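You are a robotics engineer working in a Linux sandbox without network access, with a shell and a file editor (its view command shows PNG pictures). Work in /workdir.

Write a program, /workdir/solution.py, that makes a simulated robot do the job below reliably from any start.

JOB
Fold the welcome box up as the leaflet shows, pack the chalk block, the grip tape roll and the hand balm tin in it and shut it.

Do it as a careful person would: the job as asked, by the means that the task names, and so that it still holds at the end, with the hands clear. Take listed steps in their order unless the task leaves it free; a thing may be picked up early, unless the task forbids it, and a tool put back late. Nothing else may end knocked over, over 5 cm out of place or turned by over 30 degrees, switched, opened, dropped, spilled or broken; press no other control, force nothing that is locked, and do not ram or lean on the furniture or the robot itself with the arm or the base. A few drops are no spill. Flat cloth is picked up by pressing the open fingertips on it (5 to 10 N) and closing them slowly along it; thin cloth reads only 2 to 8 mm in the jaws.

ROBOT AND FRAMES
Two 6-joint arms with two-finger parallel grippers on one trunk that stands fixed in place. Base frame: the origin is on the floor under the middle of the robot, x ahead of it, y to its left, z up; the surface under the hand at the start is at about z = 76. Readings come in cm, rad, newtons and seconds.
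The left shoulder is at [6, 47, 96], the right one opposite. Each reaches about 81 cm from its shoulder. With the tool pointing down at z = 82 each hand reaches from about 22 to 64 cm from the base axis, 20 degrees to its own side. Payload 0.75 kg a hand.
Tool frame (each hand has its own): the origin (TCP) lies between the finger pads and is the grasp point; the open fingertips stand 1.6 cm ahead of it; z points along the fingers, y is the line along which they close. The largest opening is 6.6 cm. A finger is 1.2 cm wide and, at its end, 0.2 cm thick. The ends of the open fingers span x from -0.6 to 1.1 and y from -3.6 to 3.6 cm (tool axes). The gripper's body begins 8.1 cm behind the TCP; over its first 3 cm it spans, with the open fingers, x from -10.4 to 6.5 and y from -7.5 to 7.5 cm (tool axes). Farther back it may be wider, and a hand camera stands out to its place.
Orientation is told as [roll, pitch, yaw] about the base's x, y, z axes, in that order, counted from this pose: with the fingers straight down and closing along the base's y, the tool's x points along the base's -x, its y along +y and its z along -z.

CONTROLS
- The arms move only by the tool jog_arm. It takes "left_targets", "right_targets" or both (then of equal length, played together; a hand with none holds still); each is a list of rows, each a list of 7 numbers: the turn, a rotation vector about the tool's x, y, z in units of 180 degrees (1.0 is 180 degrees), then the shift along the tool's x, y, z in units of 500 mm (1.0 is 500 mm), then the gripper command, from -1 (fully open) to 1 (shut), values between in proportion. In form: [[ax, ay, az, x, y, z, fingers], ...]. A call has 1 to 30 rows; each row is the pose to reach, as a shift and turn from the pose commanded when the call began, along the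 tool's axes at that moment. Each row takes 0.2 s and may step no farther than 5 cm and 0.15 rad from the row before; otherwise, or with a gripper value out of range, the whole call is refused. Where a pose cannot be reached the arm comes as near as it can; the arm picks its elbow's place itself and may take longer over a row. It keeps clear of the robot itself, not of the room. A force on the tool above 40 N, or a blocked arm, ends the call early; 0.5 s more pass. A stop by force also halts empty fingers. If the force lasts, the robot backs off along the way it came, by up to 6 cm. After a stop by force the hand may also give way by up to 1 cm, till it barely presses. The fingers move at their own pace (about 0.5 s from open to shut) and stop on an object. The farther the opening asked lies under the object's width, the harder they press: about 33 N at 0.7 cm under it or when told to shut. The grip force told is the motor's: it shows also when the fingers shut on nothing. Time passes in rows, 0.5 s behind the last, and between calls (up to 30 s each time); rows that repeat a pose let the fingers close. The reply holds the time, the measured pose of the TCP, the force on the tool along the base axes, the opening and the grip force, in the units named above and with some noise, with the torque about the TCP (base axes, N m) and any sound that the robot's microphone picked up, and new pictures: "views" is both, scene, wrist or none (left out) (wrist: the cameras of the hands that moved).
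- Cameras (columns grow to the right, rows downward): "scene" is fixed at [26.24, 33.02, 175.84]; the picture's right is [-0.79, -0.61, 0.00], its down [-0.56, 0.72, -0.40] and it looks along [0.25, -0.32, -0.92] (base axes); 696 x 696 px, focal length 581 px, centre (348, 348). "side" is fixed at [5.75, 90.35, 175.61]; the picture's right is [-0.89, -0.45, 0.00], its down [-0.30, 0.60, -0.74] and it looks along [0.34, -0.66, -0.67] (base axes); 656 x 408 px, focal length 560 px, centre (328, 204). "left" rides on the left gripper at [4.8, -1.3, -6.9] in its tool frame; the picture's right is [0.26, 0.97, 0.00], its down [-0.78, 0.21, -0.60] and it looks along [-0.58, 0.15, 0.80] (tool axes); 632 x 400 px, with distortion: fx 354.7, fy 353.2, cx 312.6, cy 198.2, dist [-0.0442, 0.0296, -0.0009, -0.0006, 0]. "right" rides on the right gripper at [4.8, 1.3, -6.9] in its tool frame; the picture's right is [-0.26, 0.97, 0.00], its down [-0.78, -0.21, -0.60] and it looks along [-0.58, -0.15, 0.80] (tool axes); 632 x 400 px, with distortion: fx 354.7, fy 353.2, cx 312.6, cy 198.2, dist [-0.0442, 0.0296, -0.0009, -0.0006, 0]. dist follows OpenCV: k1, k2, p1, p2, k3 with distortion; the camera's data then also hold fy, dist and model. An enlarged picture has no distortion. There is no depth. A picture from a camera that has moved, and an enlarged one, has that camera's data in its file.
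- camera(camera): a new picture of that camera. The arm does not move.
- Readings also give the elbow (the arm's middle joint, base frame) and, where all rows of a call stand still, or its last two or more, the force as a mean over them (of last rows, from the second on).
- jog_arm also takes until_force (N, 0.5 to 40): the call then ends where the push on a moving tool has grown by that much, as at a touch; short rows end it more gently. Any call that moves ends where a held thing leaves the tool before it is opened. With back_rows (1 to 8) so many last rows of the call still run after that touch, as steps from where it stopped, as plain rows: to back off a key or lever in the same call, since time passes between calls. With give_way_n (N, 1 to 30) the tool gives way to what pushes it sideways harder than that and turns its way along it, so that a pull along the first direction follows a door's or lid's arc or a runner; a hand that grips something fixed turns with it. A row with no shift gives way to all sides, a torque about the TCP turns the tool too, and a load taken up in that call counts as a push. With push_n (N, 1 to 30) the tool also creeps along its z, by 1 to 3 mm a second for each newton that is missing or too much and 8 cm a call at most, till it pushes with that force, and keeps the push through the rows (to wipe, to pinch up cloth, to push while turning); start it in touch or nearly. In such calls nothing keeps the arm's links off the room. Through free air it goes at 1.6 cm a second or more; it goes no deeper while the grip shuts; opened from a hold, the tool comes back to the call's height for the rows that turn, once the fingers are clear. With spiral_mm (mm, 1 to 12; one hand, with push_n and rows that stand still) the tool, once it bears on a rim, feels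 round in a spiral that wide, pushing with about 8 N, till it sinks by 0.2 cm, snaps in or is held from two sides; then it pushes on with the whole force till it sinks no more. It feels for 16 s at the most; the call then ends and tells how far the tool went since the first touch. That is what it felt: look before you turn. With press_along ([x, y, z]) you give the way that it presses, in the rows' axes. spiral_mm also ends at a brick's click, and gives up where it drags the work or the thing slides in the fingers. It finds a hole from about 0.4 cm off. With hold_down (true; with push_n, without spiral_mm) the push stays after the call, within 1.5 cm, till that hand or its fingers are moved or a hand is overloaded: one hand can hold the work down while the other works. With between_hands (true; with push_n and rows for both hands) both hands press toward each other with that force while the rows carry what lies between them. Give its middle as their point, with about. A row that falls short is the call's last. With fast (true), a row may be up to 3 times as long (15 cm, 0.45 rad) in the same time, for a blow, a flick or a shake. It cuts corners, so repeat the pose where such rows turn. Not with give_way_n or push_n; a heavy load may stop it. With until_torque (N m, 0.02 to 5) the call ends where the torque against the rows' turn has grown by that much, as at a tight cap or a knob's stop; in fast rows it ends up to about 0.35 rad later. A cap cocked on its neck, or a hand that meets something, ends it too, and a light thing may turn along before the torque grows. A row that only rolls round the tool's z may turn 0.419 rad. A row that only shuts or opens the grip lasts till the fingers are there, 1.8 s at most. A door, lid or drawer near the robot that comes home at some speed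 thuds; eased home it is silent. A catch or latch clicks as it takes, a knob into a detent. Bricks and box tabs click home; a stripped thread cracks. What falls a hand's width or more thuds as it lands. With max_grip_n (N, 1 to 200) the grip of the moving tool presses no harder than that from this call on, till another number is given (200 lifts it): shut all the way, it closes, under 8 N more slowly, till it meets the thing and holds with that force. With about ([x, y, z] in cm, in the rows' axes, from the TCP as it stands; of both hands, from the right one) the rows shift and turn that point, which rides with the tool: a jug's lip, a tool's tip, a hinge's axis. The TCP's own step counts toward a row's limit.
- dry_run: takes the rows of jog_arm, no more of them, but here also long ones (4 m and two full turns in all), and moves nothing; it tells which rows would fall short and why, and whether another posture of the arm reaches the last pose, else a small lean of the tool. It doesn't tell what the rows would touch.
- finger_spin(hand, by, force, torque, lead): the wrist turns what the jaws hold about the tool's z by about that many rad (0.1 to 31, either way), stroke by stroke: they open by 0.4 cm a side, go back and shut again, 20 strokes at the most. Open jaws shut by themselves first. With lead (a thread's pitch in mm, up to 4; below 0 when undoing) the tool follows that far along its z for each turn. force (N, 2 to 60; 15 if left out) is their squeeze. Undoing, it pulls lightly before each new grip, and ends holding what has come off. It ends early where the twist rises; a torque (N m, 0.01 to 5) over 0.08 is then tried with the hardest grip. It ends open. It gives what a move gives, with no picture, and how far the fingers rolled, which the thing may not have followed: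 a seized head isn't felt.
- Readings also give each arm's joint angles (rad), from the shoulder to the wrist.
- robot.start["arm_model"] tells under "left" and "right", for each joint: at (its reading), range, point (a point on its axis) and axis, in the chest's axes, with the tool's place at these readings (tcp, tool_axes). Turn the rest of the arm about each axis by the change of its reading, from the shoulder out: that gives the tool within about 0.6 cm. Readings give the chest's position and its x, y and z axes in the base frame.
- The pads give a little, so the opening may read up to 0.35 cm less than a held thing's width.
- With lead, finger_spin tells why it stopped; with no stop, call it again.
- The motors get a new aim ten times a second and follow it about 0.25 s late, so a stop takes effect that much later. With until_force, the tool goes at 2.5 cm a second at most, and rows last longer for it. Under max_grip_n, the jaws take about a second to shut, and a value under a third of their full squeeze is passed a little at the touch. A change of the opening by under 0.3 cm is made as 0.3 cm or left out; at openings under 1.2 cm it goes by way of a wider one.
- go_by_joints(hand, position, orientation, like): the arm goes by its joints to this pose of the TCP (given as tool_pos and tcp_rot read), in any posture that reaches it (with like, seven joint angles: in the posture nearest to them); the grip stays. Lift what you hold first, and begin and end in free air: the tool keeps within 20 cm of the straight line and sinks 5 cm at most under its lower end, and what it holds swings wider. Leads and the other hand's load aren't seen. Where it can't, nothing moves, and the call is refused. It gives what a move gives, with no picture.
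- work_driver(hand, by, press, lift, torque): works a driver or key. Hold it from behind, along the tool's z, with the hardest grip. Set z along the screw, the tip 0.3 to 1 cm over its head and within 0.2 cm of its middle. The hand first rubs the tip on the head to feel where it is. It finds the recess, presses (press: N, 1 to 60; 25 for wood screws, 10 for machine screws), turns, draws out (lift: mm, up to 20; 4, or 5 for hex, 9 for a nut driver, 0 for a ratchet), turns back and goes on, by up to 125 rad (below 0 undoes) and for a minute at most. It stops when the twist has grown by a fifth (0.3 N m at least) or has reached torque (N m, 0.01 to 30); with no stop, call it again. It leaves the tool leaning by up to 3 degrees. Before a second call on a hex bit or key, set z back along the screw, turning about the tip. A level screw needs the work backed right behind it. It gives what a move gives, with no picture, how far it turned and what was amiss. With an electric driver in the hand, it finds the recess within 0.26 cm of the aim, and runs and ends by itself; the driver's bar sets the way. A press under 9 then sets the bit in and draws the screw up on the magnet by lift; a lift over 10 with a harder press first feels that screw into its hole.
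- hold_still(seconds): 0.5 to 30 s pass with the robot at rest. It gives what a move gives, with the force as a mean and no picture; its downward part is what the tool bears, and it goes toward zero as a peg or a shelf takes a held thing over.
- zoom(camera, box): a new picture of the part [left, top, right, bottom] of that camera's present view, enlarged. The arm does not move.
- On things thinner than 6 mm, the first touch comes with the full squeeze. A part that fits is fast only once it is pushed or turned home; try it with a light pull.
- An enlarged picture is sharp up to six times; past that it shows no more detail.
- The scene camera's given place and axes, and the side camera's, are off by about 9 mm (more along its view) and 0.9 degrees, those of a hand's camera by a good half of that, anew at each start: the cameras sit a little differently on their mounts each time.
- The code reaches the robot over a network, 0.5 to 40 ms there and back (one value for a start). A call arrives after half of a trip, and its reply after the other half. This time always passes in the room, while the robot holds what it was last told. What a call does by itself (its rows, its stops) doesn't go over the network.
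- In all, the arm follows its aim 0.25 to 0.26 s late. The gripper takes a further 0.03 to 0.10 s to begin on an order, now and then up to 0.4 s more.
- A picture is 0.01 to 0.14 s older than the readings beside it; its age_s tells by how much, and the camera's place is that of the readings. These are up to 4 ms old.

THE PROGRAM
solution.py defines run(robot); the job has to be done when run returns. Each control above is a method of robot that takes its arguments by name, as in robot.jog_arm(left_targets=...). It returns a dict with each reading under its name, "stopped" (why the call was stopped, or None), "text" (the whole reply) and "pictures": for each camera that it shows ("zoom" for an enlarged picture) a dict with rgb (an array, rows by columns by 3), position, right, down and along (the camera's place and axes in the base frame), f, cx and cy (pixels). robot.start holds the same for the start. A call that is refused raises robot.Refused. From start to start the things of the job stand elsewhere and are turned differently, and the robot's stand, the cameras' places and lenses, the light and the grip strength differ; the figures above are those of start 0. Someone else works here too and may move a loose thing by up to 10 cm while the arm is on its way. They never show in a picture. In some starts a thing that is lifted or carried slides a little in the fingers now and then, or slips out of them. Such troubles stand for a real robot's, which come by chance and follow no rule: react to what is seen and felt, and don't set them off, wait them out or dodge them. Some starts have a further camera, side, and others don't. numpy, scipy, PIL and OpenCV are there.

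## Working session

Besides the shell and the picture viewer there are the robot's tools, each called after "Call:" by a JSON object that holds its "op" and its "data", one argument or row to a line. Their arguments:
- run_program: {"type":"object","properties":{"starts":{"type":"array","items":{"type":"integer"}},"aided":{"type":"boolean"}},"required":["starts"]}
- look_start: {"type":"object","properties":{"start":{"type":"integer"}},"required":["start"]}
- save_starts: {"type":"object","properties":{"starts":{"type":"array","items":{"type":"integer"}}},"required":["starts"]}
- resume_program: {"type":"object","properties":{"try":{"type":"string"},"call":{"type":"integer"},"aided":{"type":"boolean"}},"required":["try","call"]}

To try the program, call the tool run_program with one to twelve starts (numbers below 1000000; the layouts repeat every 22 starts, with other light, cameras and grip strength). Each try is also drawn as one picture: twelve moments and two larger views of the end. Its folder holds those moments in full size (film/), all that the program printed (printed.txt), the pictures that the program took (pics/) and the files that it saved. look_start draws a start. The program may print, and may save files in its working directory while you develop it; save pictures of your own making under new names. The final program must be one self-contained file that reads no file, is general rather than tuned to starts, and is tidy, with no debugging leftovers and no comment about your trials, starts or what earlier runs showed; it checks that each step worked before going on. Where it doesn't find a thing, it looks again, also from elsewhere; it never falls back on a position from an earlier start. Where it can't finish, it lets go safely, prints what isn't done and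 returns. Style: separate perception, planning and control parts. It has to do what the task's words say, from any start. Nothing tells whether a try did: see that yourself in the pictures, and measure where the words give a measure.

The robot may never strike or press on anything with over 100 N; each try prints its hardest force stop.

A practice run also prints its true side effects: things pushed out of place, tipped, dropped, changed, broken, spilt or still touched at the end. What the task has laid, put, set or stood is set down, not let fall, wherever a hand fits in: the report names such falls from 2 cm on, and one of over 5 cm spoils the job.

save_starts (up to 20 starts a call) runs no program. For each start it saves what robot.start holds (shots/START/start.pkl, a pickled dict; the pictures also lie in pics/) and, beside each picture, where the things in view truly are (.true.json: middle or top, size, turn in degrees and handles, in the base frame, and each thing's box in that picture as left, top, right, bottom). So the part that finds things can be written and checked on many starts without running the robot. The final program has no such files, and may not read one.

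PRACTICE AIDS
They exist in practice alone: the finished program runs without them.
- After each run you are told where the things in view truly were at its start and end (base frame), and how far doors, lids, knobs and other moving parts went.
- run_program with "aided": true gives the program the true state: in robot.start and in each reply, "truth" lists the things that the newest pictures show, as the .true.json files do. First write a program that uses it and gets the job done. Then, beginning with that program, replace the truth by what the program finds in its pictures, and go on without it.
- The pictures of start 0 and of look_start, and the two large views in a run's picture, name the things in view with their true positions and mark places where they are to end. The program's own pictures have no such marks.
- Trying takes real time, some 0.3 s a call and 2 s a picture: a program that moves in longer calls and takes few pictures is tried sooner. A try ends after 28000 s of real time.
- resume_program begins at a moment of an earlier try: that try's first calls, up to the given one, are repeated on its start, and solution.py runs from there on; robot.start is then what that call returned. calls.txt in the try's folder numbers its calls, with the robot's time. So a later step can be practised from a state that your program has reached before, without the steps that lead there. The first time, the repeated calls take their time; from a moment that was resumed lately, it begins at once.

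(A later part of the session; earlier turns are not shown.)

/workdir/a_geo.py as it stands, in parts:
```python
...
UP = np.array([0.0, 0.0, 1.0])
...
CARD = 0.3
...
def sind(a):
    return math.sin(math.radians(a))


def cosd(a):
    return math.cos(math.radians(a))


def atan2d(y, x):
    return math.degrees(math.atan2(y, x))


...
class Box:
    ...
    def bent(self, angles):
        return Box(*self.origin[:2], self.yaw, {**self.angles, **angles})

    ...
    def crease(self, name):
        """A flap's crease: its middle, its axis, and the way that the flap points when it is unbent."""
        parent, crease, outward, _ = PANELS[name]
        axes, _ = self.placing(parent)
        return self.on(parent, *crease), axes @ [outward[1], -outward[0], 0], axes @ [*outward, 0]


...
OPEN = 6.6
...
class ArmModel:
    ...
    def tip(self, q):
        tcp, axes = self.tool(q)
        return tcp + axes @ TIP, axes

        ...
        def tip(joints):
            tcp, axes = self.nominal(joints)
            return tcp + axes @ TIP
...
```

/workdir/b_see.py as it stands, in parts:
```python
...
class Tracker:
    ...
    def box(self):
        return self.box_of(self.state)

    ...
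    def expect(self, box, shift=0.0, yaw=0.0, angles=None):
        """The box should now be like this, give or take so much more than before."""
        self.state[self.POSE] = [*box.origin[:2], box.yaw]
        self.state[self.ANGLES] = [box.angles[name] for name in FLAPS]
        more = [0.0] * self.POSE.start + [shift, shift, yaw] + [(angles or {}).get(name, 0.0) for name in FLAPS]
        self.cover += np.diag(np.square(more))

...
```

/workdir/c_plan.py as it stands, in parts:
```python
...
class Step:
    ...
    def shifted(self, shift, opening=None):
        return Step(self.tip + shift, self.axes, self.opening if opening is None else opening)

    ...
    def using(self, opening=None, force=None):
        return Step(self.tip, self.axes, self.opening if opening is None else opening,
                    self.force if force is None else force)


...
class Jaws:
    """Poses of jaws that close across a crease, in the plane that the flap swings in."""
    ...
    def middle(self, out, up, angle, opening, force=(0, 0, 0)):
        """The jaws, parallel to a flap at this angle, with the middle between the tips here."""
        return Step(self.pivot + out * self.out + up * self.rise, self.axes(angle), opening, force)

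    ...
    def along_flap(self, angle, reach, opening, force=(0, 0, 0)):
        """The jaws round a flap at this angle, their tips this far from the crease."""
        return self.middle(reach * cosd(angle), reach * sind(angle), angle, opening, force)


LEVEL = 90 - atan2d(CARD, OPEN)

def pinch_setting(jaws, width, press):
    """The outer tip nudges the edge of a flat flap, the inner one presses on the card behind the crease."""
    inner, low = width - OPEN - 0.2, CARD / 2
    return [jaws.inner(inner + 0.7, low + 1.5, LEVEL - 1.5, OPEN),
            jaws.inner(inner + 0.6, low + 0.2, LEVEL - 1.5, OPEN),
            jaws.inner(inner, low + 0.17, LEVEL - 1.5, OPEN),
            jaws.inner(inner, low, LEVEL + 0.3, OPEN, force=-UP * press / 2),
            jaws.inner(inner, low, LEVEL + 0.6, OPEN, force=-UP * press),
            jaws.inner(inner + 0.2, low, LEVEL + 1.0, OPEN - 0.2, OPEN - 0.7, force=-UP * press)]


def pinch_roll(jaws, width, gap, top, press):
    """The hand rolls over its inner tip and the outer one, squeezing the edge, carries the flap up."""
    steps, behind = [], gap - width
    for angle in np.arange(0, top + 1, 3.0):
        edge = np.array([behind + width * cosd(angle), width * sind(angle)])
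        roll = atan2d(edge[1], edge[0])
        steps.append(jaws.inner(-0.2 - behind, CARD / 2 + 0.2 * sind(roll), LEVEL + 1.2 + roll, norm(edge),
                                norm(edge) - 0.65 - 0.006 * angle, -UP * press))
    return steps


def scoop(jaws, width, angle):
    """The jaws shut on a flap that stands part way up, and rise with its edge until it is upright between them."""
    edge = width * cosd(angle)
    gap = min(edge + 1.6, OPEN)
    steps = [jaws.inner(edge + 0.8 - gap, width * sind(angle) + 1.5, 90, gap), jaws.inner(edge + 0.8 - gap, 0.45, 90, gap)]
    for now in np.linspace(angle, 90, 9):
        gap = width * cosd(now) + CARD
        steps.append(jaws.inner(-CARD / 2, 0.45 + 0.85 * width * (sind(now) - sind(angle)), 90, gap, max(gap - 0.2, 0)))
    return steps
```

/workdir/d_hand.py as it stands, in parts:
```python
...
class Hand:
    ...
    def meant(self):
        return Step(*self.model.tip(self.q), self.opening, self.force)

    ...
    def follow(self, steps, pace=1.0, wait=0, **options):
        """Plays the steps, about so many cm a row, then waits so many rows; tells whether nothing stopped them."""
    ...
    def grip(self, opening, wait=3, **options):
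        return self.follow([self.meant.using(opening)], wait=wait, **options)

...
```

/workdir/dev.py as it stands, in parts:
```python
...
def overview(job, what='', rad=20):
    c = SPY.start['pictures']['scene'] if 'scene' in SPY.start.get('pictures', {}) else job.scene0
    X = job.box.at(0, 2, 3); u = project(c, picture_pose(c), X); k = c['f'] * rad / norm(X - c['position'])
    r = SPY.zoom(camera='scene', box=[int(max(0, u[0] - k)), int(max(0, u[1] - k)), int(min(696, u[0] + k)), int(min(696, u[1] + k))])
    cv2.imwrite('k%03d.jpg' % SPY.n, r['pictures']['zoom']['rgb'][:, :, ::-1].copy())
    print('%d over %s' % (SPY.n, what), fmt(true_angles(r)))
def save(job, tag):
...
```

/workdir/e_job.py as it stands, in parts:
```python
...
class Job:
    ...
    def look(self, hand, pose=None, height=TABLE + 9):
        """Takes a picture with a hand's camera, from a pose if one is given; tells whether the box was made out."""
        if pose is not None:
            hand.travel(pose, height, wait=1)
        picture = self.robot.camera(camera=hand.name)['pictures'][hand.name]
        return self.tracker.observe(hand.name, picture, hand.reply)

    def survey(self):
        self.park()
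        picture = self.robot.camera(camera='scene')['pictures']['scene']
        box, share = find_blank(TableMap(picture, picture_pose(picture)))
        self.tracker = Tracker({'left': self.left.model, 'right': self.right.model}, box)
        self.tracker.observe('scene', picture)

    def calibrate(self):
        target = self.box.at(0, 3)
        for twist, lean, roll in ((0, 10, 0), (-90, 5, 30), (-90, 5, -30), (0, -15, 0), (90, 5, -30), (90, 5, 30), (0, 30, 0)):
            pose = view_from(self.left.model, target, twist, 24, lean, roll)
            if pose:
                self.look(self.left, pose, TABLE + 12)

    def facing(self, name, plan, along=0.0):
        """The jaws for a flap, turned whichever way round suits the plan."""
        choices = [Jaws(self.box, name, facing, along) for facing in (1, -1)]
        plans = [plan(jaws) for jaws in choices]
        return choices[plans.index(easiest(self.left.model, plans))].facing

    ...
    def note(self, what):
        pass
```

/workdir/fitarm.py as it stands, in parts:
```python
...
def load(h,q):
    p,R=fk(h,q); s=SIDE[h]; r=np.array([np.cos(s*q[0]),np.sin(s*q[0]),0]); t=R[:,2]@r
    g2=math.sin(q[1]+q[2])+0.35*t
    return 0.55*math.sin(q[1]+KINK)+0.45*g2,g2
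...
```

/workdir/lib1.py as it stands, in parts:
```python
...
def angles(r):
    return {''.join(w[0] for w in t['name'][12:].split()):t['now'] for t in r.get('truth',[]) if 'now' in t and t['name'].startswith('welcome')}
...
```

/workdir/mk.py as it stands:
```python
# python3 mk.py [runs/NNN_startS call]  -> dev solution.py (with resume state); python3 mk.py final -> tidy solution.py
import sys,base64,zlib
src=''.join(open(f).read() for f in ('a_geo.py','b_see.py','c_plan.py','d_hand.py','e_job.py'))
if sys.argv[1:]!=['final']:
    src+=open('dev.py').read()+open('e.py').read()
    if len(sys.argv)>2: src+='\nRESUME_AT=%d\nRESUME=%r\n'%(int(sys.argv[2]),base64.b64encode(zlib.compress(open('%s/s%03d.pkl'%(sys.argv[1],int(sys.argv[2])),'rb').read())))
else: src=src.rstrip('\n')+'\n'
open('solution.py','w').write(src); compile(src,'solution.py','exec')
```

View /workdir/runs/023_start2/film.png

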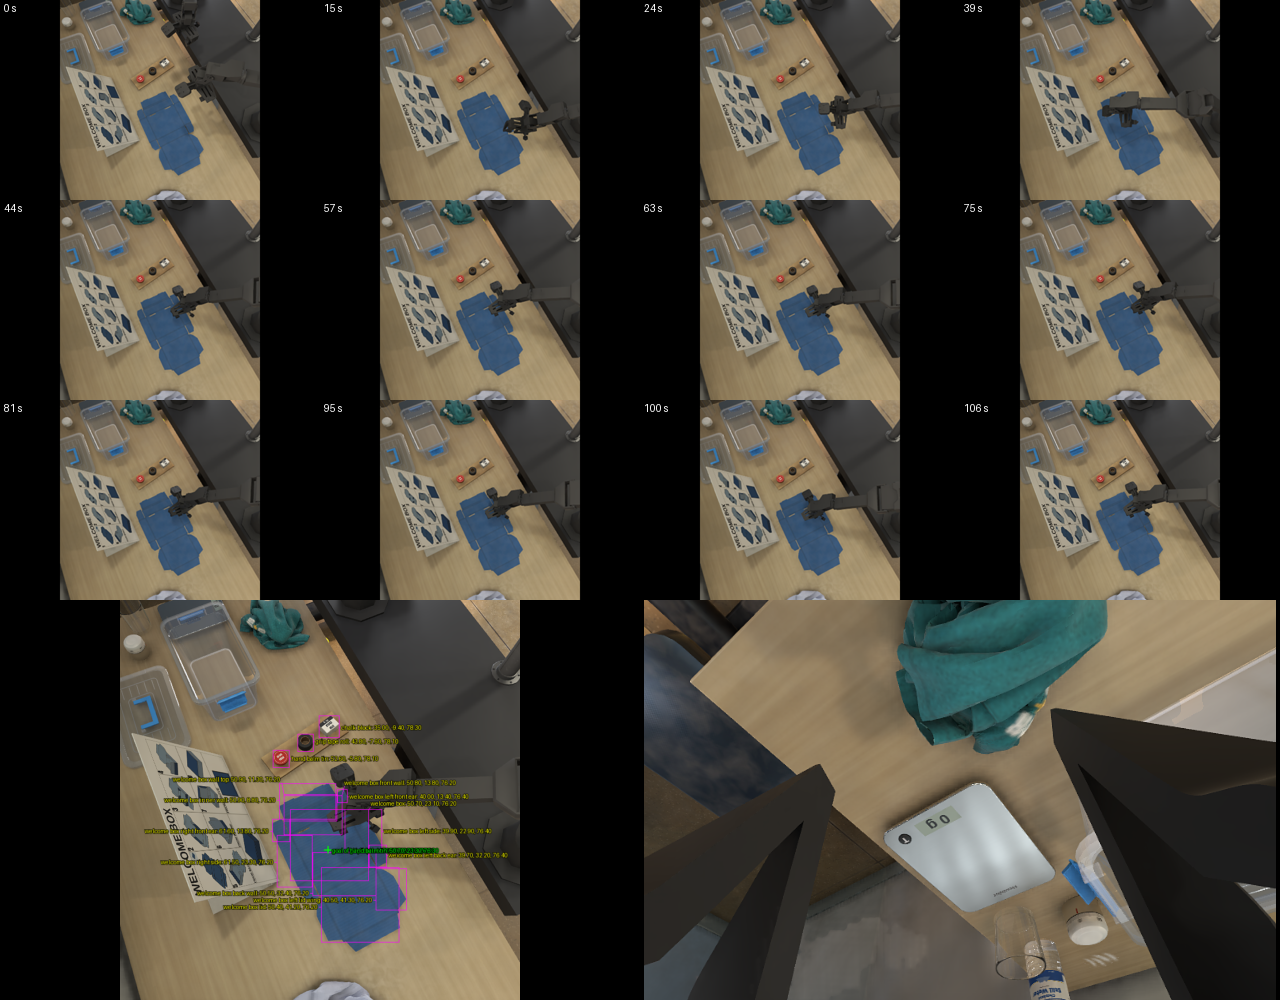

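```bash
cd /workdir; d=$(ls -d runs/020_*); sed -n '/^def run/,$p' $d/solution.py | cut -c1-220; cat $d/printed.txt | cut -c1-200
```

```text
def run(robot):
    b=Bot(robot,keep=True); c,yaw,_=boxpose(robot.start); c[2]=76; B=Rz(yaw); W=lambda x,y,z:c+B@[x,y,z]
    k=[0]; h='left'
    def look(tag):
        nonlocal c,B
        k[0]+=1; r=robot.camera(camera='left'); sv('k%02d'%k[0],r['pictures']['left']); bp=boxpose(r); print('   ',k[0],tag,{a:v for a,v in angles(r).items() if abs(v)>0.9},bp,'gf',b.last['left_gripper_force'])
        c=np.r_[bp[0][:2],76]; B=Rz(bp[1])
        return r
    RL=lambda t:B@frame([sind(t),0,-cosd(t)],[0,-1,0]); ax=lambda t:B@[cosd(t),0,sind(t)]
    b.go(h,(W(-10.0,0,5),RL(0),-1),(W(-10.0,0,1),RL(-2)))
    A=W(-6.7,0,0.22-0.6); b.go(h,(A-3.3*ax(-2),RL(-2)),v=0.3); b.show(h); look('down')
    b.go(h,(None,None,G(5.5)),(None,),(None,)); b.show(h); look('close')
    w=b.last['left_grip_width']; L=4.35; d=w-L*cosd(19); h0=L*sind(19); print('d',d)
    A=b.want(h)[0]+w/2*ax(-2)
    def at(th):
        e=np.array([d+L*cosd(th),L*sind(th)]); ww=np.sqrt(e@e-h0*h0); rho=np.degrees(np.arctan2(e[1],e[0])-np.arctan2(h0,ww))
        return (A-ww/2*ax(-2-rho),RL(-2-rho),G(ww-0.6))
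    for a in (30,40,50,60,70):
        b.go(h,*[at(x) for x in np.arange(a-8,a+1,4)]); b.show(h); r=look('roll %d'%a)
    b.by(h,EZ*1.5); b.go(h,(None,None,-1),(None,),(None,)); b.by(h,EZ*1); r=look('open')
    def hinge(t,s=0.9): return (W(-8.65,0,0.15)+s*(B@[-sind(t),0,cosd(t)]),RL(t))
    a=angles(r)['ls']
    b.go(h,(W(-10,0,6),RL(0))); 
    for top,wait in ((90,0),(90,10),(105,0),(120,0),(135,0)):
        t=max(0,min(40,90-a)); b.go(h,hinge(t,5),hinge(t)); b.go(h,(None,None,1),(None,),(None,),(None,)); b.show(h)
        b.go(h,*[hinge(x) for x in np.linspace(t,90-top,10)],(None,)); b.show(h); look('top')
        if wait: robot.hold_still(seconds=wait)
        b.go(h,*[hinge(x) for x in np.linspace(90-top,90-top+15,4)]); b.go(h,(None,None,G(3)),(None,),(None,),hinge(90-top+15,6)); b.go(h,(None,None,-1)); r=look('free'); a=angles(r)['ls']
    sv('sc',robot.camera(camera='scene')['pictures']['scene'])
 l t45.8 p [39.17 18.1  76.29] lag [ 0.08 -0.08  0.56] F [0.5, 0.5, 13.0] w 6.52
    1 down {'ls': 16.6} (array([45.2, 10.1, 76.1]), -53.0, 0) gf 0.0
 l t47.2 p [39.21 18.04 76.27] lag [ 0.13 -0.14  0.54] F [1.1, 1.0, 14.1] w 5.69
    2 close {'ls': 18.6} (array([45.4,  9.9, 76.1]), -53.0, 0) gf 5.0
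d 1.576994196142972
 l t48.7 p [39.37 17.89 76.75] lag [ 0.23 -0.23  0.63] F [-8.7, 9.3, 8.5] w 5.11
    3 roll 30 {'ls': 29.5} (array([45.6,  9.6, 76.1]), -53.0, 0) gf 0.6
 l t49.9 p [39.49 17.8  77.13] lag [ 0.27 -0.2   0.69] F [-11.3, 11.1, 9.6] w 4.82
    4 roll 40 {'ls': 38.0} (array([45.7,  9.5, 76.1]), -53.0, 0) gf 1.1
 l t51.1 p [39.58 17.65 77.55] lag [ 0.25 -0.2   0.82] F [-11.8, 12.3, 11.3] w 4.79
    5 roll 50 {'ls': 45.1} (array([45.7,  9.5, 76.1]), -53.0, 0) gf 0.0
 l t52.3 p [39.76 17.49 77.9 ] lag [ 0.27 -0.16  0.92] F [-11.8, 12.9, 11.8] w 4.57
    6 roll 60 {'ls': 53.2} (array([45.7,  9.5, 76.1]), -53.0, 0) gf 2.6
 l t54.0 p [39.95 17.26 78.2 ] lag [ 0.3  -0.18  1.02] F [-16.4, 16.6, 13.4] w 4.36
    7 roll 70 {'ls': 61.7} (array([45.8,  9.4, 76.1]), -53.0, 0) gf 3.9
    8 open {'ls': 30.1} (array([46. ,  9.2, 76.1]), -52.0, 0) gf 0.0
   >> stopped in row 12 (left hand): the force on the tool passed its limit at 56 N (the readings are from after the stop); the commanded pose is now the measured one
STOP stopped in row 12 (left hand): the force on the tool passed its limit at 56 N (the readings are from after the stop); the commanded pose is now the measured one
 l t65.0 p [39.84 17.33 78.79] lag [ 0.14 -0.14  0.19] F [0.4, -2.0, 1.8] w 0.29
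 l t68.9 p [41.9  15.32 79.43] lag [ 1.22 -0.69  2.38] F [-6.7, 9.1, 13.8] w 0.32
    9 top {'ls': 69.3} (array([48.3,  7.1, 76.1]), -50.0, 0) gf 32.8
    10 free {'ls': 40.4} (array([49.7,  5.4, 76.1]), -49.0, 0) gf 0.1
   >> left hand out of reach, approached as far as the arm can: row 5 (row 5: the arm can't take that pose from this posture; short by 0.5 cm and 0.07 rad)
 l t78.8 p [42.15 14.33 81.16] lag [-1.5   1.96  4.32] F [-2.0, 3.0, 3.3] w 0.0
 l t82.0 p [42.38 14.37 81.02] lag [-1.65  2.44  3.97] F [-11.0, 11.2, 1.2] w 0.0
    11 top {'ls': 40.4} (array([49.7,  5.4, 76.1]), -49.0, 0) gf 25.9
    12 free {'ls': 40.4} (array([49.7,  5.4, 76.1]), -49.0, 0) gf 0.1
 l t102.7 p [41.97 14.55 80.9 ] lag [-1.68  2.19  4.06] F [-6.0, 3.0, 4.7] w 0.0
 l t106.0 p [42.59 14.18 80.96] lag [-1.59  2.43  3.94] F [-14.0, 14.3, 1.0] w 0.0
    13 top {'ls': 40.4} (array([49.7,  5.4, 76.1]), -49.0, 0) gf 26.0
    14 free {'ls': 40.4} (array([49.7,  5.4, 76.1]), -49.0, 0) gf 0.1
 l t116.8 p [41.86 14.7  80.85] lag [-1.79  2.33  4.01] F [-6.9, 5.5, 5.4] w 0.0
Traceback (most recent call last):
  File "solution.py", line 153, in run
    b.go(h,*[hinge(x) for x in np.linspace(t,90-top,10)],(None,)); b.show(h); look('top')
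    ~~~~^^^^^^^^^^^^^^^^^^^^^^^^^^^^^^^^^^^^^^^^^^^^^^^^^^^^^^^^^
  File "solution.py", line 106, in go
    def go(s,h,*wps,v=2.,**kw): return s.play({h:s.path(h,wps,v)},**kw)
                                       ~~~~~~^^^^^^^^^^^^^^^^^^^^^^^^^^
  File "solution.py", line 90, in play
    rows={h:s.rows(h,v) for h,v in paths.items()}; n=max(len(v) for v in rows.values())
            ~~~~~~^^^^^
  File "solution.py", line 83, in rows
    if n is None: raise RuntimeError('reach %s %s'%(h,p))
                  ^^^^^^^^^^^^^^^^^^^^^^^^^^^^^^^^^^^^^^^
RuntimeError: reach left [44.28 11.63 76.96]
```

```bash
cd /workdir; python3 - <<'E'
s=open('c_plan.py').read()
i=s.index('def pinch_setting')
s=s[:i]+'''def pinch_setting(jaws, width, press):
    """The outer tip nudges the edge of a flat flap, the inner one presses on the card behind the crease."""
    inner, low = width - OPEN - 0.2, CARD / 2
    return [jaws.inner(inner + 0.7, low + 1.5, LEVEL - 1.5, OPEN),
            jaws.inner(inner + 0.6, low + 0.2, LEVEL - 1.5, OPEN),
            jaws.inner(inner, low + 0.17, LEVEL - 1.5, OPEN),
            jaws.inner(inner, low, LEVEL + 0.3, OPEN, force=-UP * press / 2),
            jaws.inner(inner, low, LEVEL + 0.6, OPEN, force=-UP * press)]


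def pinch_roll(jaws, width, gap, start, top, press):
    """The hand rolls over its inner tip and the outer one, squeezing the edge, carries the flap up."""
    steps, deep = [], width * sind(start)
    behind = gap - width * cosd(start)
    for angle in np.arange(start, top + 1, 3.0):
        edge = np.array([behind + width * cosd(angle), width * sind(angle)])
        gap = math.sqrt(edge @ edge - deep ** 2)
        roll = atan2d(edge[1], edge[0]) - atan2d(deep, gap)
        steps.append(jaws.inner(-behind, CARD / 2 + 0.2 * sind(roll), LEVEL + 1.2 + roll, gap, 0, -UP * press))
    return steps


def scoop(jaws, width, angle):
    """The jaws shut on a flap that stands part way up, and rise with its edge until it is upright between them."""
    edge, low = width * cosd(angle), 0.4
    gap = min(edge + 1.6, OPEN)
    steps = [jaws.inner(edge + 0.8 - gap, width * sind(angle) + 1.5, 90, gap), jaws.inner(edge + 0.8 - gap, low, 90, gap)]
    for now in np.linspace(angle, 90, 9):
        rise = width * (sind(now) - sind(angle))
        gap = (width * sind(angle) - low) * cosd(now) / sind(now) + CARD / sind(now)
        steps.append(jaws.inner(width * cosd(now) + CARD / 2 - gap, low + 0.92 * rise, 90, gap, 0))
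    return steps
'''
open('c_plan.py','w').write(s)
E
cat > e.py <<'E'
def trial(job):
    job.survey(); job.calibrate(); save(job,'calibrated'); print(np.degrees(job.left.model.error[:6]),job.left.model.error[12:15])
    x=[t for t in SPY.start['truth'] if t['name']=='welcome box'][0]['centre'][0]
    press,sq={50:(8,8)}.get(round(x),(8,6) if x<46 else (11,10))
    print('variant',press,sq)
    n='left side'; W=4.31; f=job.facing(n,lambda j:pinch_roll(j,W,6.2,0,57,8)); hand=job.left
    job.look(hand, Jaws(job.box,n,f).middle(W-3,7,90,OPEN)); jaws=Jaws(job.box,n,f)
    st=pinch_setting(jaws,W,press); hand.follow(st[:1],pace=2); hand.follow(st[1:3],pace=.4,wait=1); job.note('nudged'); hand.follow(st[3:],pace=.4,wait=2); job.note('pressed')
    hand.follow([st[-1].using(0)],wait=3,max_grip_n=sq); job.note('squeezed')
    st=pinch_roll(jaws,W,hand.gap,0,57,press)
    for i in range(0,len(st),3):
        hand.follow(st[i:i+3]); job.note('roll %d'%(3*i+6))
    last=st[-1]
    hand.follow([last.using(hand.gap+0.5,np.zeros(3)),last.shifted(UP*1.0,hand.gap+0.5),last.shifted(UP*3.5,OPEN)])
    job.tracker.expect(job.box.bent({n:20}),0.5,2,{n:12}); job.look(hand,jaws.middle(1.0,8,90,OPEN)); save(job,'pinched')
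    jaws=Jaws(job.box,n,f); st=scoop(jaws,W,job.box.angles[n])
    hand.follow(st[:2],pace=1.5); hand.follow(st[2:3],pace=.3,wait=4); job.note('scoop0')
    for i in range(3,len(st),2):
        hand.follow(st[i:i+2],pace=.3); job.note('scoop')
    save(job,'scooped')
    hand.follow([jaws.along_flap(90,hand.meant.tip[2]-76.15,0.7)]*2+[jaws.along_flap(90,1.5,0.7)],pace=.5); job.note('slid')
    hand.grip(0,max_grip_n=200); job.note('gripped')
    for top in (105,120,130):
        hand.follow([jaws.along_flap(a,1.5,0) for a in np.linspace(90,top,6)],wait=2); job.note('top %d'%top)
        hand.follow([jaws.along_flap(a,1.5,0) for a in np.linspace(top,top-30,6)])
        hand.grip(3); job.note('free'); hand.grip(0)
    hand.grip(3); hand.follow([jaws.along_flap(95,7,3)]); job.tracker.expect(job.box.bent({n:95}),0.5,2,{n:12}); job.look(hand,jaws.middle(-1.0,9,90,OPEN))
    overview(job); save(job,'done')
E
python3 mk.py; python3 - <<'E'
import json
for n in range(22):
    t=json.load(open(f'/workdir/shots/{n}/pics/000_scene.true.json'))
    t=t if isinstance(t,list) else t.get('things',t)
    b=[x for x in t if x['name']=='welcome box']; g=[x for x in t if x['name']=='goods board']
    print(n,b[0]['centre'][:2] if b else None,b[0]['yaw'] if b else None,'| board',g[0]['centre'][:2] if g else None,g[0]['yaw'] if g else None)
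E
```

```text
0 [43.4, 12.1] -54.0 | board [45.9, -16.3] 161.0
1 [50.7, 19.2] -27.0 | board [43.5, -15.7] -10.0
2 [50.2, 23.1] 0.0 | board [43.8, -7.6] 11.0
3 [44.9, 35.8] -129.0 | board [45.2, -1.0] 21.0
4 [50.2, 19.1] -17.0 | board [49.4, -13.8] 155.0
5 [41.8, 18.2] -91.0 | board [38.5, -8.6] -178.0
6 [41.4, 14.4] -57.0 | board [36.8, -13.3] -14.0
7 [42.4, 16.7] -89.0 | board [35.8, -10.6] -96.0
8 [44.1, 22.2] -78.0 | board [41.0, -6.1] -8.0
9 [56.7, 30.2] -22.0 | board [40.4, 0.0] -91.0
10 [47.2, 18.2] -27.0 | board [34.3, -12.5] -70.0
11 [44.6, 14.9] 33.0 | board [42.9, -16.1] -6.0
12 [48.8, 24.9] -34.0 | board [36.5, -6.4] -82.0
13 [49.8, 17.1] -2.0 | board [29.2, -8.0] 78.0
14 [43.1, 10.0] 15.0 | board [40.8, -15.0] 5.0
15 [48.0, 20.6] -19.0 | board [48.5, -10.9] 45.0
16 [43.0, 14.1] -8.0 | board None None
17 [43.9, 15.6] -34.0 | board [40.6, -13.3] 173.0
18 [44.4, 18.2] -51.0 | board [41.9, -12.4] -168.0
19 [41.3, 20.6] 33.0 | board [40.4, -6.1] 8.0
20 [51.0, 20.0] 30.0 | board [50.5, -16.2] -166.0
21 [43.2, 25.0] -89.0 | board [38.2, -11.5] -158.0
```

Call:
{"op": "run_program", "data": {
  "starts": [2,0,15],
  "aided": true
}}

```text
start 2: the program ran to its end; ended at 116 s after 81 calls; force stops 0; side effects: none; picture: runs/024_start2/film.png
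truly, at the start (base frame, cm): welcome box middle [50.2, 23.1, 76.1], turned 0.0 degrees; chalk block middle [35.0, -9.4, 78.3], turned 15.0 degrees; welcome box inside top [50.2, 23.3, 76.3], turned 0.0 degrees; grip tape roll middle [43.8, -7.6, 78.1], turned 11.0 degrees; hand balm tin middle [52.6, -5.8, 78.1], turned 11.0 degrees; welcome box left side middle [39.3, 23.0, 76.1], turned to 0.0 degrees (shut 90.0, open 0.0); welcome box left front ear middle [39.4, 13.5, 76.1], turned to -0.0 degrees (shut 90.0, open 0.0); welcome box left back ear middle [39.3, 32.3, 76.1], turned to 0.0 degrees (shut 90.0, open 0.0); goods board middle [43.8, -7.6, 76.4], turned 11.0 degrees; welcome box front wall middle [50.2, 13.8, 76.1], turned to -0.0 degrees (shut 90.0, open 0.0); welcome box back wall middle [50.1, 32.4, 76.1], turned to -0.0 degrees (shut 90.0, open 0.0); welcome box wall top middle [50.2, 11.3, 76.1], turned to 0.0 degrees (shut 90.0, open 0.0); welcome box inner wall middle [50.3, 8.9, 76.1], turned to 0.0 degrees (shut 90.0, open 0.0); welcome box left lid wing middle [40.2, 41.4, 76.1], turned to 0.0 degrees (shut 90.0, open 0.0); welcome box lid middle [50.0, 41.2, 76.1], turned to -0.0 degrees (shut 90.0, open 0.0); welcome box right side middle [61.0, 23.2, 76.1], turned to 0.0 degrees (shut 90.0, open 0.0)
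truly, at the end (base frame, cm): welcome box middle [49.0, 23.3, 76.2], turned 0.0 degrees; chalk block middle [35.0, -9.4, 78.3], turned 15.0 degrees; welcome box inside top [49.0, 23.4, 76.3], turned 0.0 degrees; grip tape roll middle [43.8, -7.6, 78.1], turned 11.0 degrees; hand balm tin middle [52.6, -5.8, 78.1], turned 11.0 degrees; welcome box left side middle [38.2, 23.4, 76.5], turned to 8.9 degrees (shut 90.0, open 0.0); welcome box left front ear middle [38.1, 13.8, 76.5], turned to 0.0 degrees (shut 90.0, open 0.0); welcome box left back ear middle [38.3, 32.6, 76.5], turned to 0.0 degrees (shut 90.0, open 0.0); welcome box front wall middle [48.9, 13.9, 76.2], turned to 0.0 degrees (shut 90.0, open 0.0); welcome box back wall middle [49.0, 32.6, 76.2], turned to -0.0 degrees (shut 90.0, open 0.0); welcome box wall top middle [48.9, 11.5, 76.2], turned to -0.0 degrees (shut 90.0, open 0.0); welcome box inner wall middle [48.9, 9.0, 76.2], turned to -0.0 degrees (shut 90.0, open 0.0); welcome box left lid wing middle [39.3, 41.7, 76.2], turned to 0.1 degrees (shut 90.0, open 0.0); welcome box right side middle [59.8, 23.2, 76.2], turned to 0.0 degrees (shut 90.0, open 0.0); welcome box lid middle [49.1, 41.4, 76.2], turned to 0.0 degrees (shut 90.0, open 0.0); welcome box right front ear middle [59.7, 13.7, 76.2], turned to 0.1 degrees (shut 90.0, open 0.0)
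truly, parts that move: welcome box left side turns from 90 (shut) to 0 (open) degrees: 0 at the start, 0 to 24.4 on the way, 8.9 at the end; welcome box left front ear turns from 90 (shut) to 0 (open) degrees: -0 at the start, -0 to -0 on the way, 0 at the end; welcome box left back ear turns from 90 (shut) to 0 (open) degrees: 0 at the start, 0 to 0 on the way, 0 at the end; welcome box front wall turns from 90 (shut) to 0 (open) degrees: -0 at the start, -0 to -0 on the way, 0 at the end; welcome box back wall turns from 90 (shut) to 0 (open) degrees: -0 at the start, -0 to -0 on the way, -0 at the end; welcome box wall top turns from 90 (shut) to 0 (open) degrees: 0 at the start, 0 to 0 on the way, -0 at the end; welcome box inner wall turns from 90 (shut) to 0 (open) degrees: 0 at the start, 0 to 0 on the way, -0 at the end; welcome box left lid wing turns from 90 (shut) to 0 (open) degrees: 0 at the start, 0 to 0.1 on the way, 0.1 at the end
.39 -1.39] F [-15.9, 8.0, 2.9] w 0.0 gf 26.3
38 note roll 51 [48.5, 23.2, 76.2] -1.0 0 ls=9
   39 l lag [-0.16  0.25 -1.33] F [-17.8, 8.9, 3.3] w 0.0 gf 26.1
40 note roll 60 [48.5, 23.2, 76.2] -1.0 0 ls=9
   41 l lag [ 0.09 -0.03 -0.04] F [-2.4, 0.8, -6.5] w 6.59 gf 0.0
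43 t69 see left ok [80 80] [49.4 22.9 -1.1] ls=9 | true [48.5, 23.2] -1.0  ls=9
== SAVED 43 pinched
   44 l lag [ 0.01  0.22 -0.12] F [3.5, -3.0, 4.1] w 5.97 gf 0.1
   45 l lag [ 0.18  0.18 -0.06] F [9.1, -7.7, -5.6] w 3.59 gf 0.1
46 note scoop0 [48.6, 23.2, 76.2] -1.0 0 ls=9
   47 l lag [0.14 0.04 0.11] F [-1.5, 1.4, -7.3] w 0.0 gf 0.2
48 note scoop [49.0, 23.3, 76.2] 0.0 0 ls=9
   49 l lag [0.05 0.02 0.05] F [-2.0, 0.5, -7.7] w 0.0 gf 0.0
50 note scoop [49.0, 23.3, 76.2] 0.0 0 ls=9
   51 l lag [-0.03 -0.1  -0.02] F [-10.2, 6.3, 1.6] w 0.0 gf 0.0
52 note scoop [49.0, 23.3, 76.2] 0.0 0 ls=9
   53 l lag [ 0.06 -0.05  0.16] F [-10.6, 7.4, -0.2] w 0.0 gf 0.1
54 note scoop [49.0, 23.3, 76.2] 0.0 0 ls=9
== SAVED 54 scooped
   55 l lag [0.07 0.07 0.08] F [2.9, -2.8, 4.3] w 0.62 gf 0.1
56 note slid [49.0, 23.3, 76.2] 0.0 0 ls=9
   57 l lag [ 0.02  0.13 -0.12] F [-3.5, 1.8, 2.7] w 0.0 gf 24.3
58 note gripped [49.0, 23.3, 76.2] 0.0 0 ls=9
   59 l lag [ 0.04 -0.04  0.03] F [-13.2, 7.2, 2.5] w 0.0 gf 24.9
60 note top 105 [49.0, 23.3, 76.2] 0.0 0 ls=9
   61 l lag [ 0.06 -0.1  -0.01] F [10.1, -8.1, -5.4] w 0.0 gf 24.5
   62 l lag [ 0.01 -0.12  0.02] F [-3.3, 2.6, 0.3] w 3.0 gf 0.0
63 note free [49.0, 23.3, 76.2] 0.0 0 ls=9
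   64 l lag [-0.02 -0.17  0.02] F [-1.7, 1.0, 0.1] w 0.0 gf 25.8
   65 l lag [ 0.02  0.06 -0.04] F [-14.6, 8.7, 2.9] w 0.0 gf 25.8
66 note top 120 [49.0, 23.3, 76.2] 0.0 0 ls=9
   67 l lag [-0.05  0.04  0.19] F [11.2, -7.1, -5.7] w 0.0 gf 26.1
   68 l lag [-0.11  0.06  0.22] F [-2.9, 2.7, -1.1] w 3.0 gf 0.0
69 note free [49.0, 23.3, 76.2] 0.0 0 ls=9
   70 l lag [-0.08  0.01  0.22] F [4.3, -4.8, 0.2] w 0.0 gf 25.7
   71 l lag [ 0.06 -0.01  0.05] F [-19.4, 8.9, 4.1] w 0.0 gf 26.1
72 note top 130 [49.0, 23.3, 76.2] 0.0 0 ls=9
   73 l lag [0.07 0.04 0.09] F [12.9, -6.3, -5.2] w 0.0 gf 26.1
   74 l lag [0.   0.15 0.13] F [-5.1, 3.9, -0.6] w 3.0 gf 0.1
75 note free [49.0, 23.3, 76.2] 0.0 0 ls=9
   76 l lag [0.04 0.1  0.13] F [3.6, -2.5, -0.9] w 0.0 gf 26.1
   77 l lag [0.02 0.14 0.15] F [-5.1, 3.6, -0.5] w 3.0 gf 0.1
   78 l lag [0.   0.08 0.  ] F [11.6, -7.1, -4.4] w 3.0 gf 0.0
80 t116 see left ok [43 52] [49.9 23.  -0.6] ls=95? | true [49.0, 23.3] 0.0  ls=9
81 over  ls=9
== SAVED 81 done

start 0: the program ran to its end; ended at 124 s after 81 calls; force stops 0; side effects: none; picture: runs/024_start0/film.png
truly, at the start (base frame, cm): welcome box middle [43.4, 12.1, 76.1], turned -54.0 degrees; chalk block middle [54.4, -19.2, 78.3], turned 165.0 degrees; welcome box inside top [43.6, 12.2, 76.3], turned -54.0 degrees; grip tape roll middle [45.9, -16.3, 78.1], turned 161.0 degrees; hand balm tin middle [37.3, -13.4, 78.1], turned 161.0 degrees; welcome box left front ear middle [29.4, 15.1, 76.1], turned to -0.0 degrees (shut 90.0, open 0.0); welcome box inner wall middle [31.9, 3.6, 76.1], turned to 0.0 degrees (shut 90.0, open 0.0); welcome box wall top middle [33.9, 5.1, 76.1], turned to 0.0 degrees (shut 90.0, open 0.0); goods board middle [45.9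, -16.3, 76.4], turned 161.0 degrees; welcome box front wall middle [35.9, 6.6, 76.1], turned to -0.0 degrees (shut 90.0, open 0.0); welcome box right front ear middle [42.1, -2.3, 76.1], turned to -0.0 degrees (shut 90.0, open 0.0); welcome box left side middle [37.0, 20.8, 76.1], turned to 0.0 degrees (shut 90.0, open 0.0); table box left latch middle [58.7, -32.7, 87.9], turned to 148.0 degrees (shut 0.0, open 150.0); welcome box right side middle [49.8, 3.4, 76.1], turned to -0.0 degrees (shut 90.0, open 0.0); welcome box left back ear middle [44.5, 26.3, 76.1], turned to 0.0 degrees (shut 90.0, open 0.0); welcome box back wall middle [51.0, 17.6, 76.1], turned to -0.0 degrees (shut 90.0, open 0.0)
truly, at the end (base frame, cm): welcome box middle [41.8, 13.8, 76.2], turned -55.0 degrees; chalk block middle [54.4, -19.2, 78.3], turned 165.0 degrees; welcome box inside top [41.9, 13.9, 76.3], turned -55.0 degrees; grip tape roll middle [45.9, -16.3, 78.1], turned 161.0 degrees; hand balm tin middle [37.3, -13.4, 78.1], turned 161.0 degrees; welcome box left side middle [35.6, 22.7, 76.2], turned to 0.1 degrees (shut 90.0, open 0.0); welcome box left back ear middle [43.2, 28.0, 76.2], turned to 0.0 degrees (shut 90.0, open 0.0); welcome box left front ear middle [27.8, 17.3, 76.2], turned to 0.0 degrees (shut 90.0, open 0.0); welcome box back wall middle [49.4, 19.1, 76.2], turned to -0.0 degrees (shut 90.0, open 0.0); welcome box front wall middle [34.1, 8.5, 76.2], turned to 0.0 degrees (shut 90.0, open 0.0); welcome box wall top middle [32.1, 7.1, 76.2], turned to 0.0 degrees (shut 90.0, open 0.0); welcome box inner wall middle [30.0, 5.7, 76.2], turned to -0.0 degrees (shut 90.0, open 0.0); welcome box left lid wing middle [51.3, 32.4, 76.2], turned to 0.0 degrees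 (shut 90.0, open 0.0); welcome box right side middle [47.9, 4.9, 76.2], turned to 0.1 degrees (shut 90.0, open 0.0); welcome box lid middle [56.7, 24.2, 76.1], turned to 0.0 degrees (shut 90.0, open 0.0); welcome box right back ear middle [55.5, 10.2, 76.2], turned to 0.1 degrees (shut 90.0, open 0.0)
truly, parts that move: welcome box left front ear turns from 90 (shut) to 0 (open) degrees: -0 at the start, -0 to -0 on the way, 0 at the end; welcome box inner wall turns from 90 (shut) to 0 (open) degrees: 0 at the start, 0 to 0 on the way, -0 at the end; welcome box wall top turns from 90 (shut) to 0 (open) degrees: 0 at the start, 0 to 0 on the way, 0 at the end; welcome box front wall turns from 90 (shut) to 0 (open) degrees: -0 at the start, -0 to -0 on the way, 0 at the end; welcome box right front ear turns from 90 (shut) to 0 (open) degrees: -0 at the start, -0 to -0 on the way, -0 at the end; welcome box left side turns from 90 (shut) to 0 (open) degrees: 0 at the start, 0 to 6.5 on the way, 0.1 at the end; table box left latch turns from 0 (shut) to 150 (open) degrees: 148 at the start, 148 to 148 on the way, 148 at the end; welcome box right side turns from 90 (shut) to 0 (open) degrees: -0 at the start, -0 to 0.1 on the way, 0.1 at the end
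g [-0.24  0.11 -1.31] F [-11.9, 11.9, 3.8] w 0.0 gf 10.0
38 note roll 51 [41.8, 13.8, 76.2] -55.0 0 
   39 l lag [-0.23  0.03 -1.34] F [-14.1, 13.5, 3.2] w 0.0 gf 9.9
40 note roll 60 [41.8, 13.8, 76.2] -55.0 0 
   41 l lag [-0.03 -0.11 -0.08] F [0.1, 1.0, -6.5] w 6.59 gf 0.1
43 t70 see left ok [145 145] [ 42.7  13.8 -55.4]  | true [41.8, 13.8] -55.0  
== SAVED 43 pinched
   44 l lag [-0.03  0.14  0.07] F [1.4, -1.7, 5.4] w 6.05 gf 0.1
   45 l lag [-0.09  0.13 -0.07] F [8.8, -6.0, -6.0] w 0.0 gf 26.0
46 note scoop0 [41.8, 13.8, 76.2] -55.0 0 
   47 l lag [ 0.   -0.07 -0.01] F [0.1, 0.5, -7.9] w 0.0 gf 26.1
48 note scoop [41.8, 13.8, 76.2] -55.0 0 
   49 l lag [ 0.02 -0.09  0.  ] F [0.1, 1.6, -9.4] w 0.0 gf 26.2
50 note scoop [41.8, 13.8, 76.2] -55.0 0 
   51 l lag [ 0.08 -0.09  0.07] F [-8.1, 7.2, 1.7] w 0.0 gf 25.8
52 note scoop [41.8, 13.8, 76.2] -55.0 0 
   53 l lag [ 0.08 -0.06  0.08] F [-8.8, 7.6, 0.9] w 0.0 gf 25.6
54 note scoop [41.8, 13.8, 76.2] -55.0 0 
== SAVED 54 scooped
   55 l lag [-0.12 -0.04 -0.  ] F [0.7, -1.6, 4.7] w 0.61 gf 0.1
56 note slid [41.8, 13.8, 76.2] -55.0 0 
   57 l lag [-0.17  0.01 -0.08] F [1.9, -1.7, 4.0] w 0.0 gf 25.2
58 note gripped [41.8, 13.8, 76.2] -55.0 0 
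   59 l lag [ 0.04 -0.08  0.09] F [-9.2, 8.0, 2.6] w 0.0 gf 25.8
60 note top 105 [41.8, 13.8, 76.2] -55.0 0 
   61 l lag [-0.02  0.03 -0.06] F [8.1, -7.2, -6.1] w 0.0 gf 25.5
   62 l lag [-0.01  0.03 -0.06] F [-0.7, 0.6, -1.3] w 2.99 gf 0.0
63 note free [41.8, 13.8, 76.2] -55.0 0 
   64 l lag [ 0.01  0.08 -0.07] F [1.2, 0.0, -0.8] w 0.0 gf 25.5
   65 l lag [ 0.12 -0.11  0.02] F [-11.6, 11.4, 2.6] w 0.0 gf 26.2
66 note top 120 [41.8, 13.8, 76.2] -55.0 0 
   67 l lag [ 0.04  0.07 -0.07] F [9.3, -8.3, -5.5] w 0.0 gf 25.9
   68 l lag [-0.01  0.07 -0.04] F [-0.6, 0.3, -0.4] w 2.99 gf 0.1
69 note free [41.8, 13.8, 76.2] -55.0 0 
   70 l lag [ 0.01  0.12 -0.04] F [0.0, 0.1, -0.1] w 0.0 gf 26.2
   71 l lag [ 0.11 -0.07 -0.  ] F [-13.7, 12.7, 4.0] w 0.0 gf 25.6
72 note top 130 [41.8, 13.8, 76.2] -55.0 0 
   73 l lag [ 0.03  0.08 -0.05] F [10.7, -8.3, -5.9] w 0.0 gf 25.7
   74 l lag [-0.02  0.13 -0.06] F [-2.0, 1.0, 0.1] w 2.99 gf 0.1
75 note free [41.8, 13.8, 76.2] -55.0 0 
   76 l lag [ 0.    0.13 -0.08] F [-0.2, -0.2, -0.3] w 0.0 gf 25.9
   77 l lag [-0.03  0.11 -0.06] F [-6.8, 3.7, -1.0] w 2.99 gf 0.2
   78 l lag [-0.03  0.11 -0.08] F [9.7, -8.2, -5.4] w 2.99 gf 0.1
80 t124 see left ok [80 80] [ 42.7  13.7 -55.4] ls=95? | true [41.8, 13.8] -55.0  
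81 over  
== SAVED 81 done

start 15: the program crashed; ended at 69 s after 44 calls; force stops 0; side effects: none; picture: runs/024_start15/film.png
truly, at the start (base frame, cm): welcome box middle [48.0, 20.6, 76.1], turned -19.0 degrees; chalk block middle [42.1, -17.2, 78.3], turned 49.0 degrees; welcome box inside top [48.0, 20.8, 76.3], turned -19.0 degrees; grip tape roll middle [48.5, -10.9, 78.1], turned 45.0 degrees; hand balm tin middle [54.9, -4.6, 78.1], turned 45.0 degrees; welcome box left front ear middle [34.6, 15.3, 76.1], turned to -0.0 degrees (shut 90.0, open 0.0); welcome box left side middle [37.8, 24.3, 76.1], turned to 0.0 degrees (shut 90.0, open 0.0); goods board middle [48.5, -10.9, 76.4], turned 45.0 degrees; welcome box wall top middle [44.0, 9.5, 76.1], turned to 0.0 degrees (shut 90.0, open 0.0); welcome box front wall middle [44.9, 11.9, 76.1], turned to -0.0 degrees (shut 90.0, open 0.0); welcome box inner wall middle [43.2, 7.2, 76.1], turned to 0.0 degrees (shut 90.0, open 0.0); welcome box left back ear middle [40.9, 33.0, 76.1], turned to 0.0 degrees (shut 90.0, open 0.0); welcome box right front ear middle [55.0, 8.1, 76.1], turned to -0.0 degrees (shut 90.0, open 0.0); welcome box back wall middle [51.1, 29.4, 76.1], turned to -0.0 degrees (shut 90.0, open 0.0); welcome box right side middle [58.2, 17.0, 76.1], turned to 0.0 degrees (shut 90.0, open 0.0); table box left latch middle [63.7, -27.7, 87.9], turned to 148.0 degrees (shut 0.0, open 150.0)
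truly, at the end (base frame, cm): welcome box middle [46.3, 21.3, 76.2], turned -20.0 degrees; chalk block middle [42.1, -17.2, 78.3], turned 49.0 degrees; welcome box inside top [46.3, 21.4, 76.3], turned -20.0 degrees; grip tape roll middle [48.5, -10.9, 78.1], turned 45.0 degrees; hand balm tin middle [54.9, -4.6, 78.1], turned 45.0 degrees; welcome box left side middle [36.1, 24.9, 76.2], turned to 0.2 degrees (shut 90.0, open 0.0); welcome box left front ear middle [32.9, 16.0, 76.2], turned to 0.0 degrees (shut 90.0, open 0.0); welcome box left back ear middle [39.3, 33.6, 76.2], turned to 0.1 degrees (shut 90.0, open 0.0); welcome box front wall middle [43.1, 12.5, 76.2], turned to 0.1 degrees (shut 90.0, open 0.0); welcome box back wall middle [49.4, 30.0, 76.2], turned to -0.0 degrees (shut 90.0, open 0.0); welcome box wall top middle [42.2, 10.1, 76.2], turned to 0.0 degrees (shut 90.0, open 0.0); welcome box inner wall middle [41.4, 7.8, 76.2], turned to 0.0 degrees (shut 90.0, open 0.0); welcome box left lid wing middle [43.3, 41.9, 76.2], turned to 0.0 degrees (shut 90.0, open 0.0); welcome box lid middle [52.4, 38.3, 76.1], turned to 0.0 degrees (shut 90.0, open 0.0); welcome box right side middle [56.4, 17.6, 76.2], turned to 0.2 degrees (shut 90.0, open 0.0); welcome box right front ear middle [53.2, 8.6, 76.2], turned to 0.2 degrees (shut 90.0, open 0.0)
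truly, parts that move: welcome box left front ear turns from 90 (shut) to 0 (open) degrees: -0 at the start, -0 to -0 on the way, 0 at the end; welcome box left side turns from 90 (shut) to 0 (open) degrees: 0 at the start, 0 to 14.4 on the way, 0.2 at the end; welcome box wall top turns from 90 (shut) to 0 (open) degrees: 0 at the start, 0 to 0 on the way, 0 at the end; welcome box front wall turns from 90 (shut) to 0 (open) degrees: -0 at the start, -0 to 0.1 on the way, 0.1 at the end; welcome box inner wall turns from 90 (shut) to 0 (open) degrees: 0 at the start, 0 to 0 on the way, 0 at the end; welcome box left back ear turns from 90 (shut) to 0 (open) degrees: 0 at the start, 0 to 0.1 on the way, 0.1 at the end; welcome box right front ear turns from 90 (shut) to 0 (open) degrees: -0 at the start, -0 to 0.2 on the way, 0.2 at the end; welcome box back wall turns from 90 (shut) to 0 (open) degrees: -0 at the start, -0 to 0.1 on the way, -0 at the end
19.0  
17 t39 see left ok [234 234] [ 48.6  21.  -18.9]  | true [48.0, 20.6] -19.0  
== SAVED 17 calibrated
[-0.8  -0.29  0.51  0.74 -1.63  0.63] [ 0.73 -0.03 -0.76]
variant 11 10
19 t43 see left ok [87 87] [ 48.5  21.  -19. ]  | true [48.0, 20.6] -19.0  
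   20 l lag [ 0.09 -0.01  0.11] F [2.7, -0.5, 6.0] w 6.6 gf 0.2
   21 l lag [0.02 0.04 0.07] F [-11.1, 6.3, 4.8] w 6.6 gf 0.1
22 note nudged [48.1, 20.6, 76.2] -19.0 0 
   23 l lag [0.08 0.06 0.01] F [-13.8, 8.3, 23.2] w 6.57 gf 0.1
24 note pressed [48.2, 20.6, 76.1] -19.0 0 
   25 l lag [0.13 0.04 0.01] F [-9.0, 8.2, 24.5] w 6.54 gf 9.7
26 note squeezed [48.2, 20.6, 76.1] -19.0 0 
   27 l lag [ 0.3  -0.04 -0.  ] F [-8.5, 5.2, 16.9] w 6.54 gf 9.3
28 note roll 6 [48.2, 20.6, 76.1] -19.0 0 ls=7
   29 l lag [ 0.3  -0.05 -0.04] F [-9.8, 6.6, 18.8] w 6.48 gf 7.5
30 note roll 15 [48.2, 20.6, 76.1] -19.0 0 ls=14
   31 l lag [ 0.48 -0.04 -0.3 ] F [-3.2, 3.2, 12.8] w 4.03 gf 1.6
32 note roll 24 [47.3, 20.9, 76.1] -20.0 0 
   33 l lag [ 0.14  0.06 -0.76] F [-5.4, 4.5, 10.4] w 1.8 gf 0.3
34 note roll 33 [46.2, 21.3, 76.1] -20.0 0 
   35 l lag [-0.19  0.21 -1.37] F [-12.1, 7.7, 6.4] w 0.0 gf 11.5
36 note roll 42 [45.6, 21.4, 76.1] -21.0 0 
   37 l lag [-0.34  0.28 -1.6 ] F [-16.3, 9.4, 5.9] w 0.0 gf 11.6
38 note roll 51 [45.7, 21.4, 76.1] -21.0 0 
   39 l lag [-0.24  0.23 -1.75] F [-16.3, 9.8, 6.1] w 0.0 gf 11.8
40 note roll 60 [45.9, 21.4, 76.1] -20.0 0 
   41 l lag [ 0.29  0.05 -0.13] F [7.1, -4.1, -6.7] w 6.6 gf 0.1
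43 t67 see left ok [86 86] [ 46.8  21.5 -19.5]  | true [46.3, 21.3] -20.0  
== SAVED 43 pinched
   44 l lag [-0.11  0.04  0.12] F [3.7, -1.3, 4.4] w 5.95 gf 0.2
Traceback (most recent call last):
  File "solution.py", line 976, in run
    try: trial(job)
         ~~~~~^^^^^
  File "solution.py", line 994, in trial
    hand.follow(st[:2],pace=1.5); hand.follow(st[2:3],pace=.3,wait=4); job.note('scoop0')
                                  ~~~~~~~~~~~^^^^^^^^^^^^^^^^^^^^^^^^
  File "solution.py", line 936, in follow
    ok = _follow(self, steps, pace, wait, **o); r = self.reply
  File "solution.py", line 775, in follow
    rows = self.rows(steps, pace)
  File "solution.py", line 760, in rows
    raise Trouble('the %s arm cannot reach' % self.name)
<run_path>.Trouble: the left arm cannot reach
```

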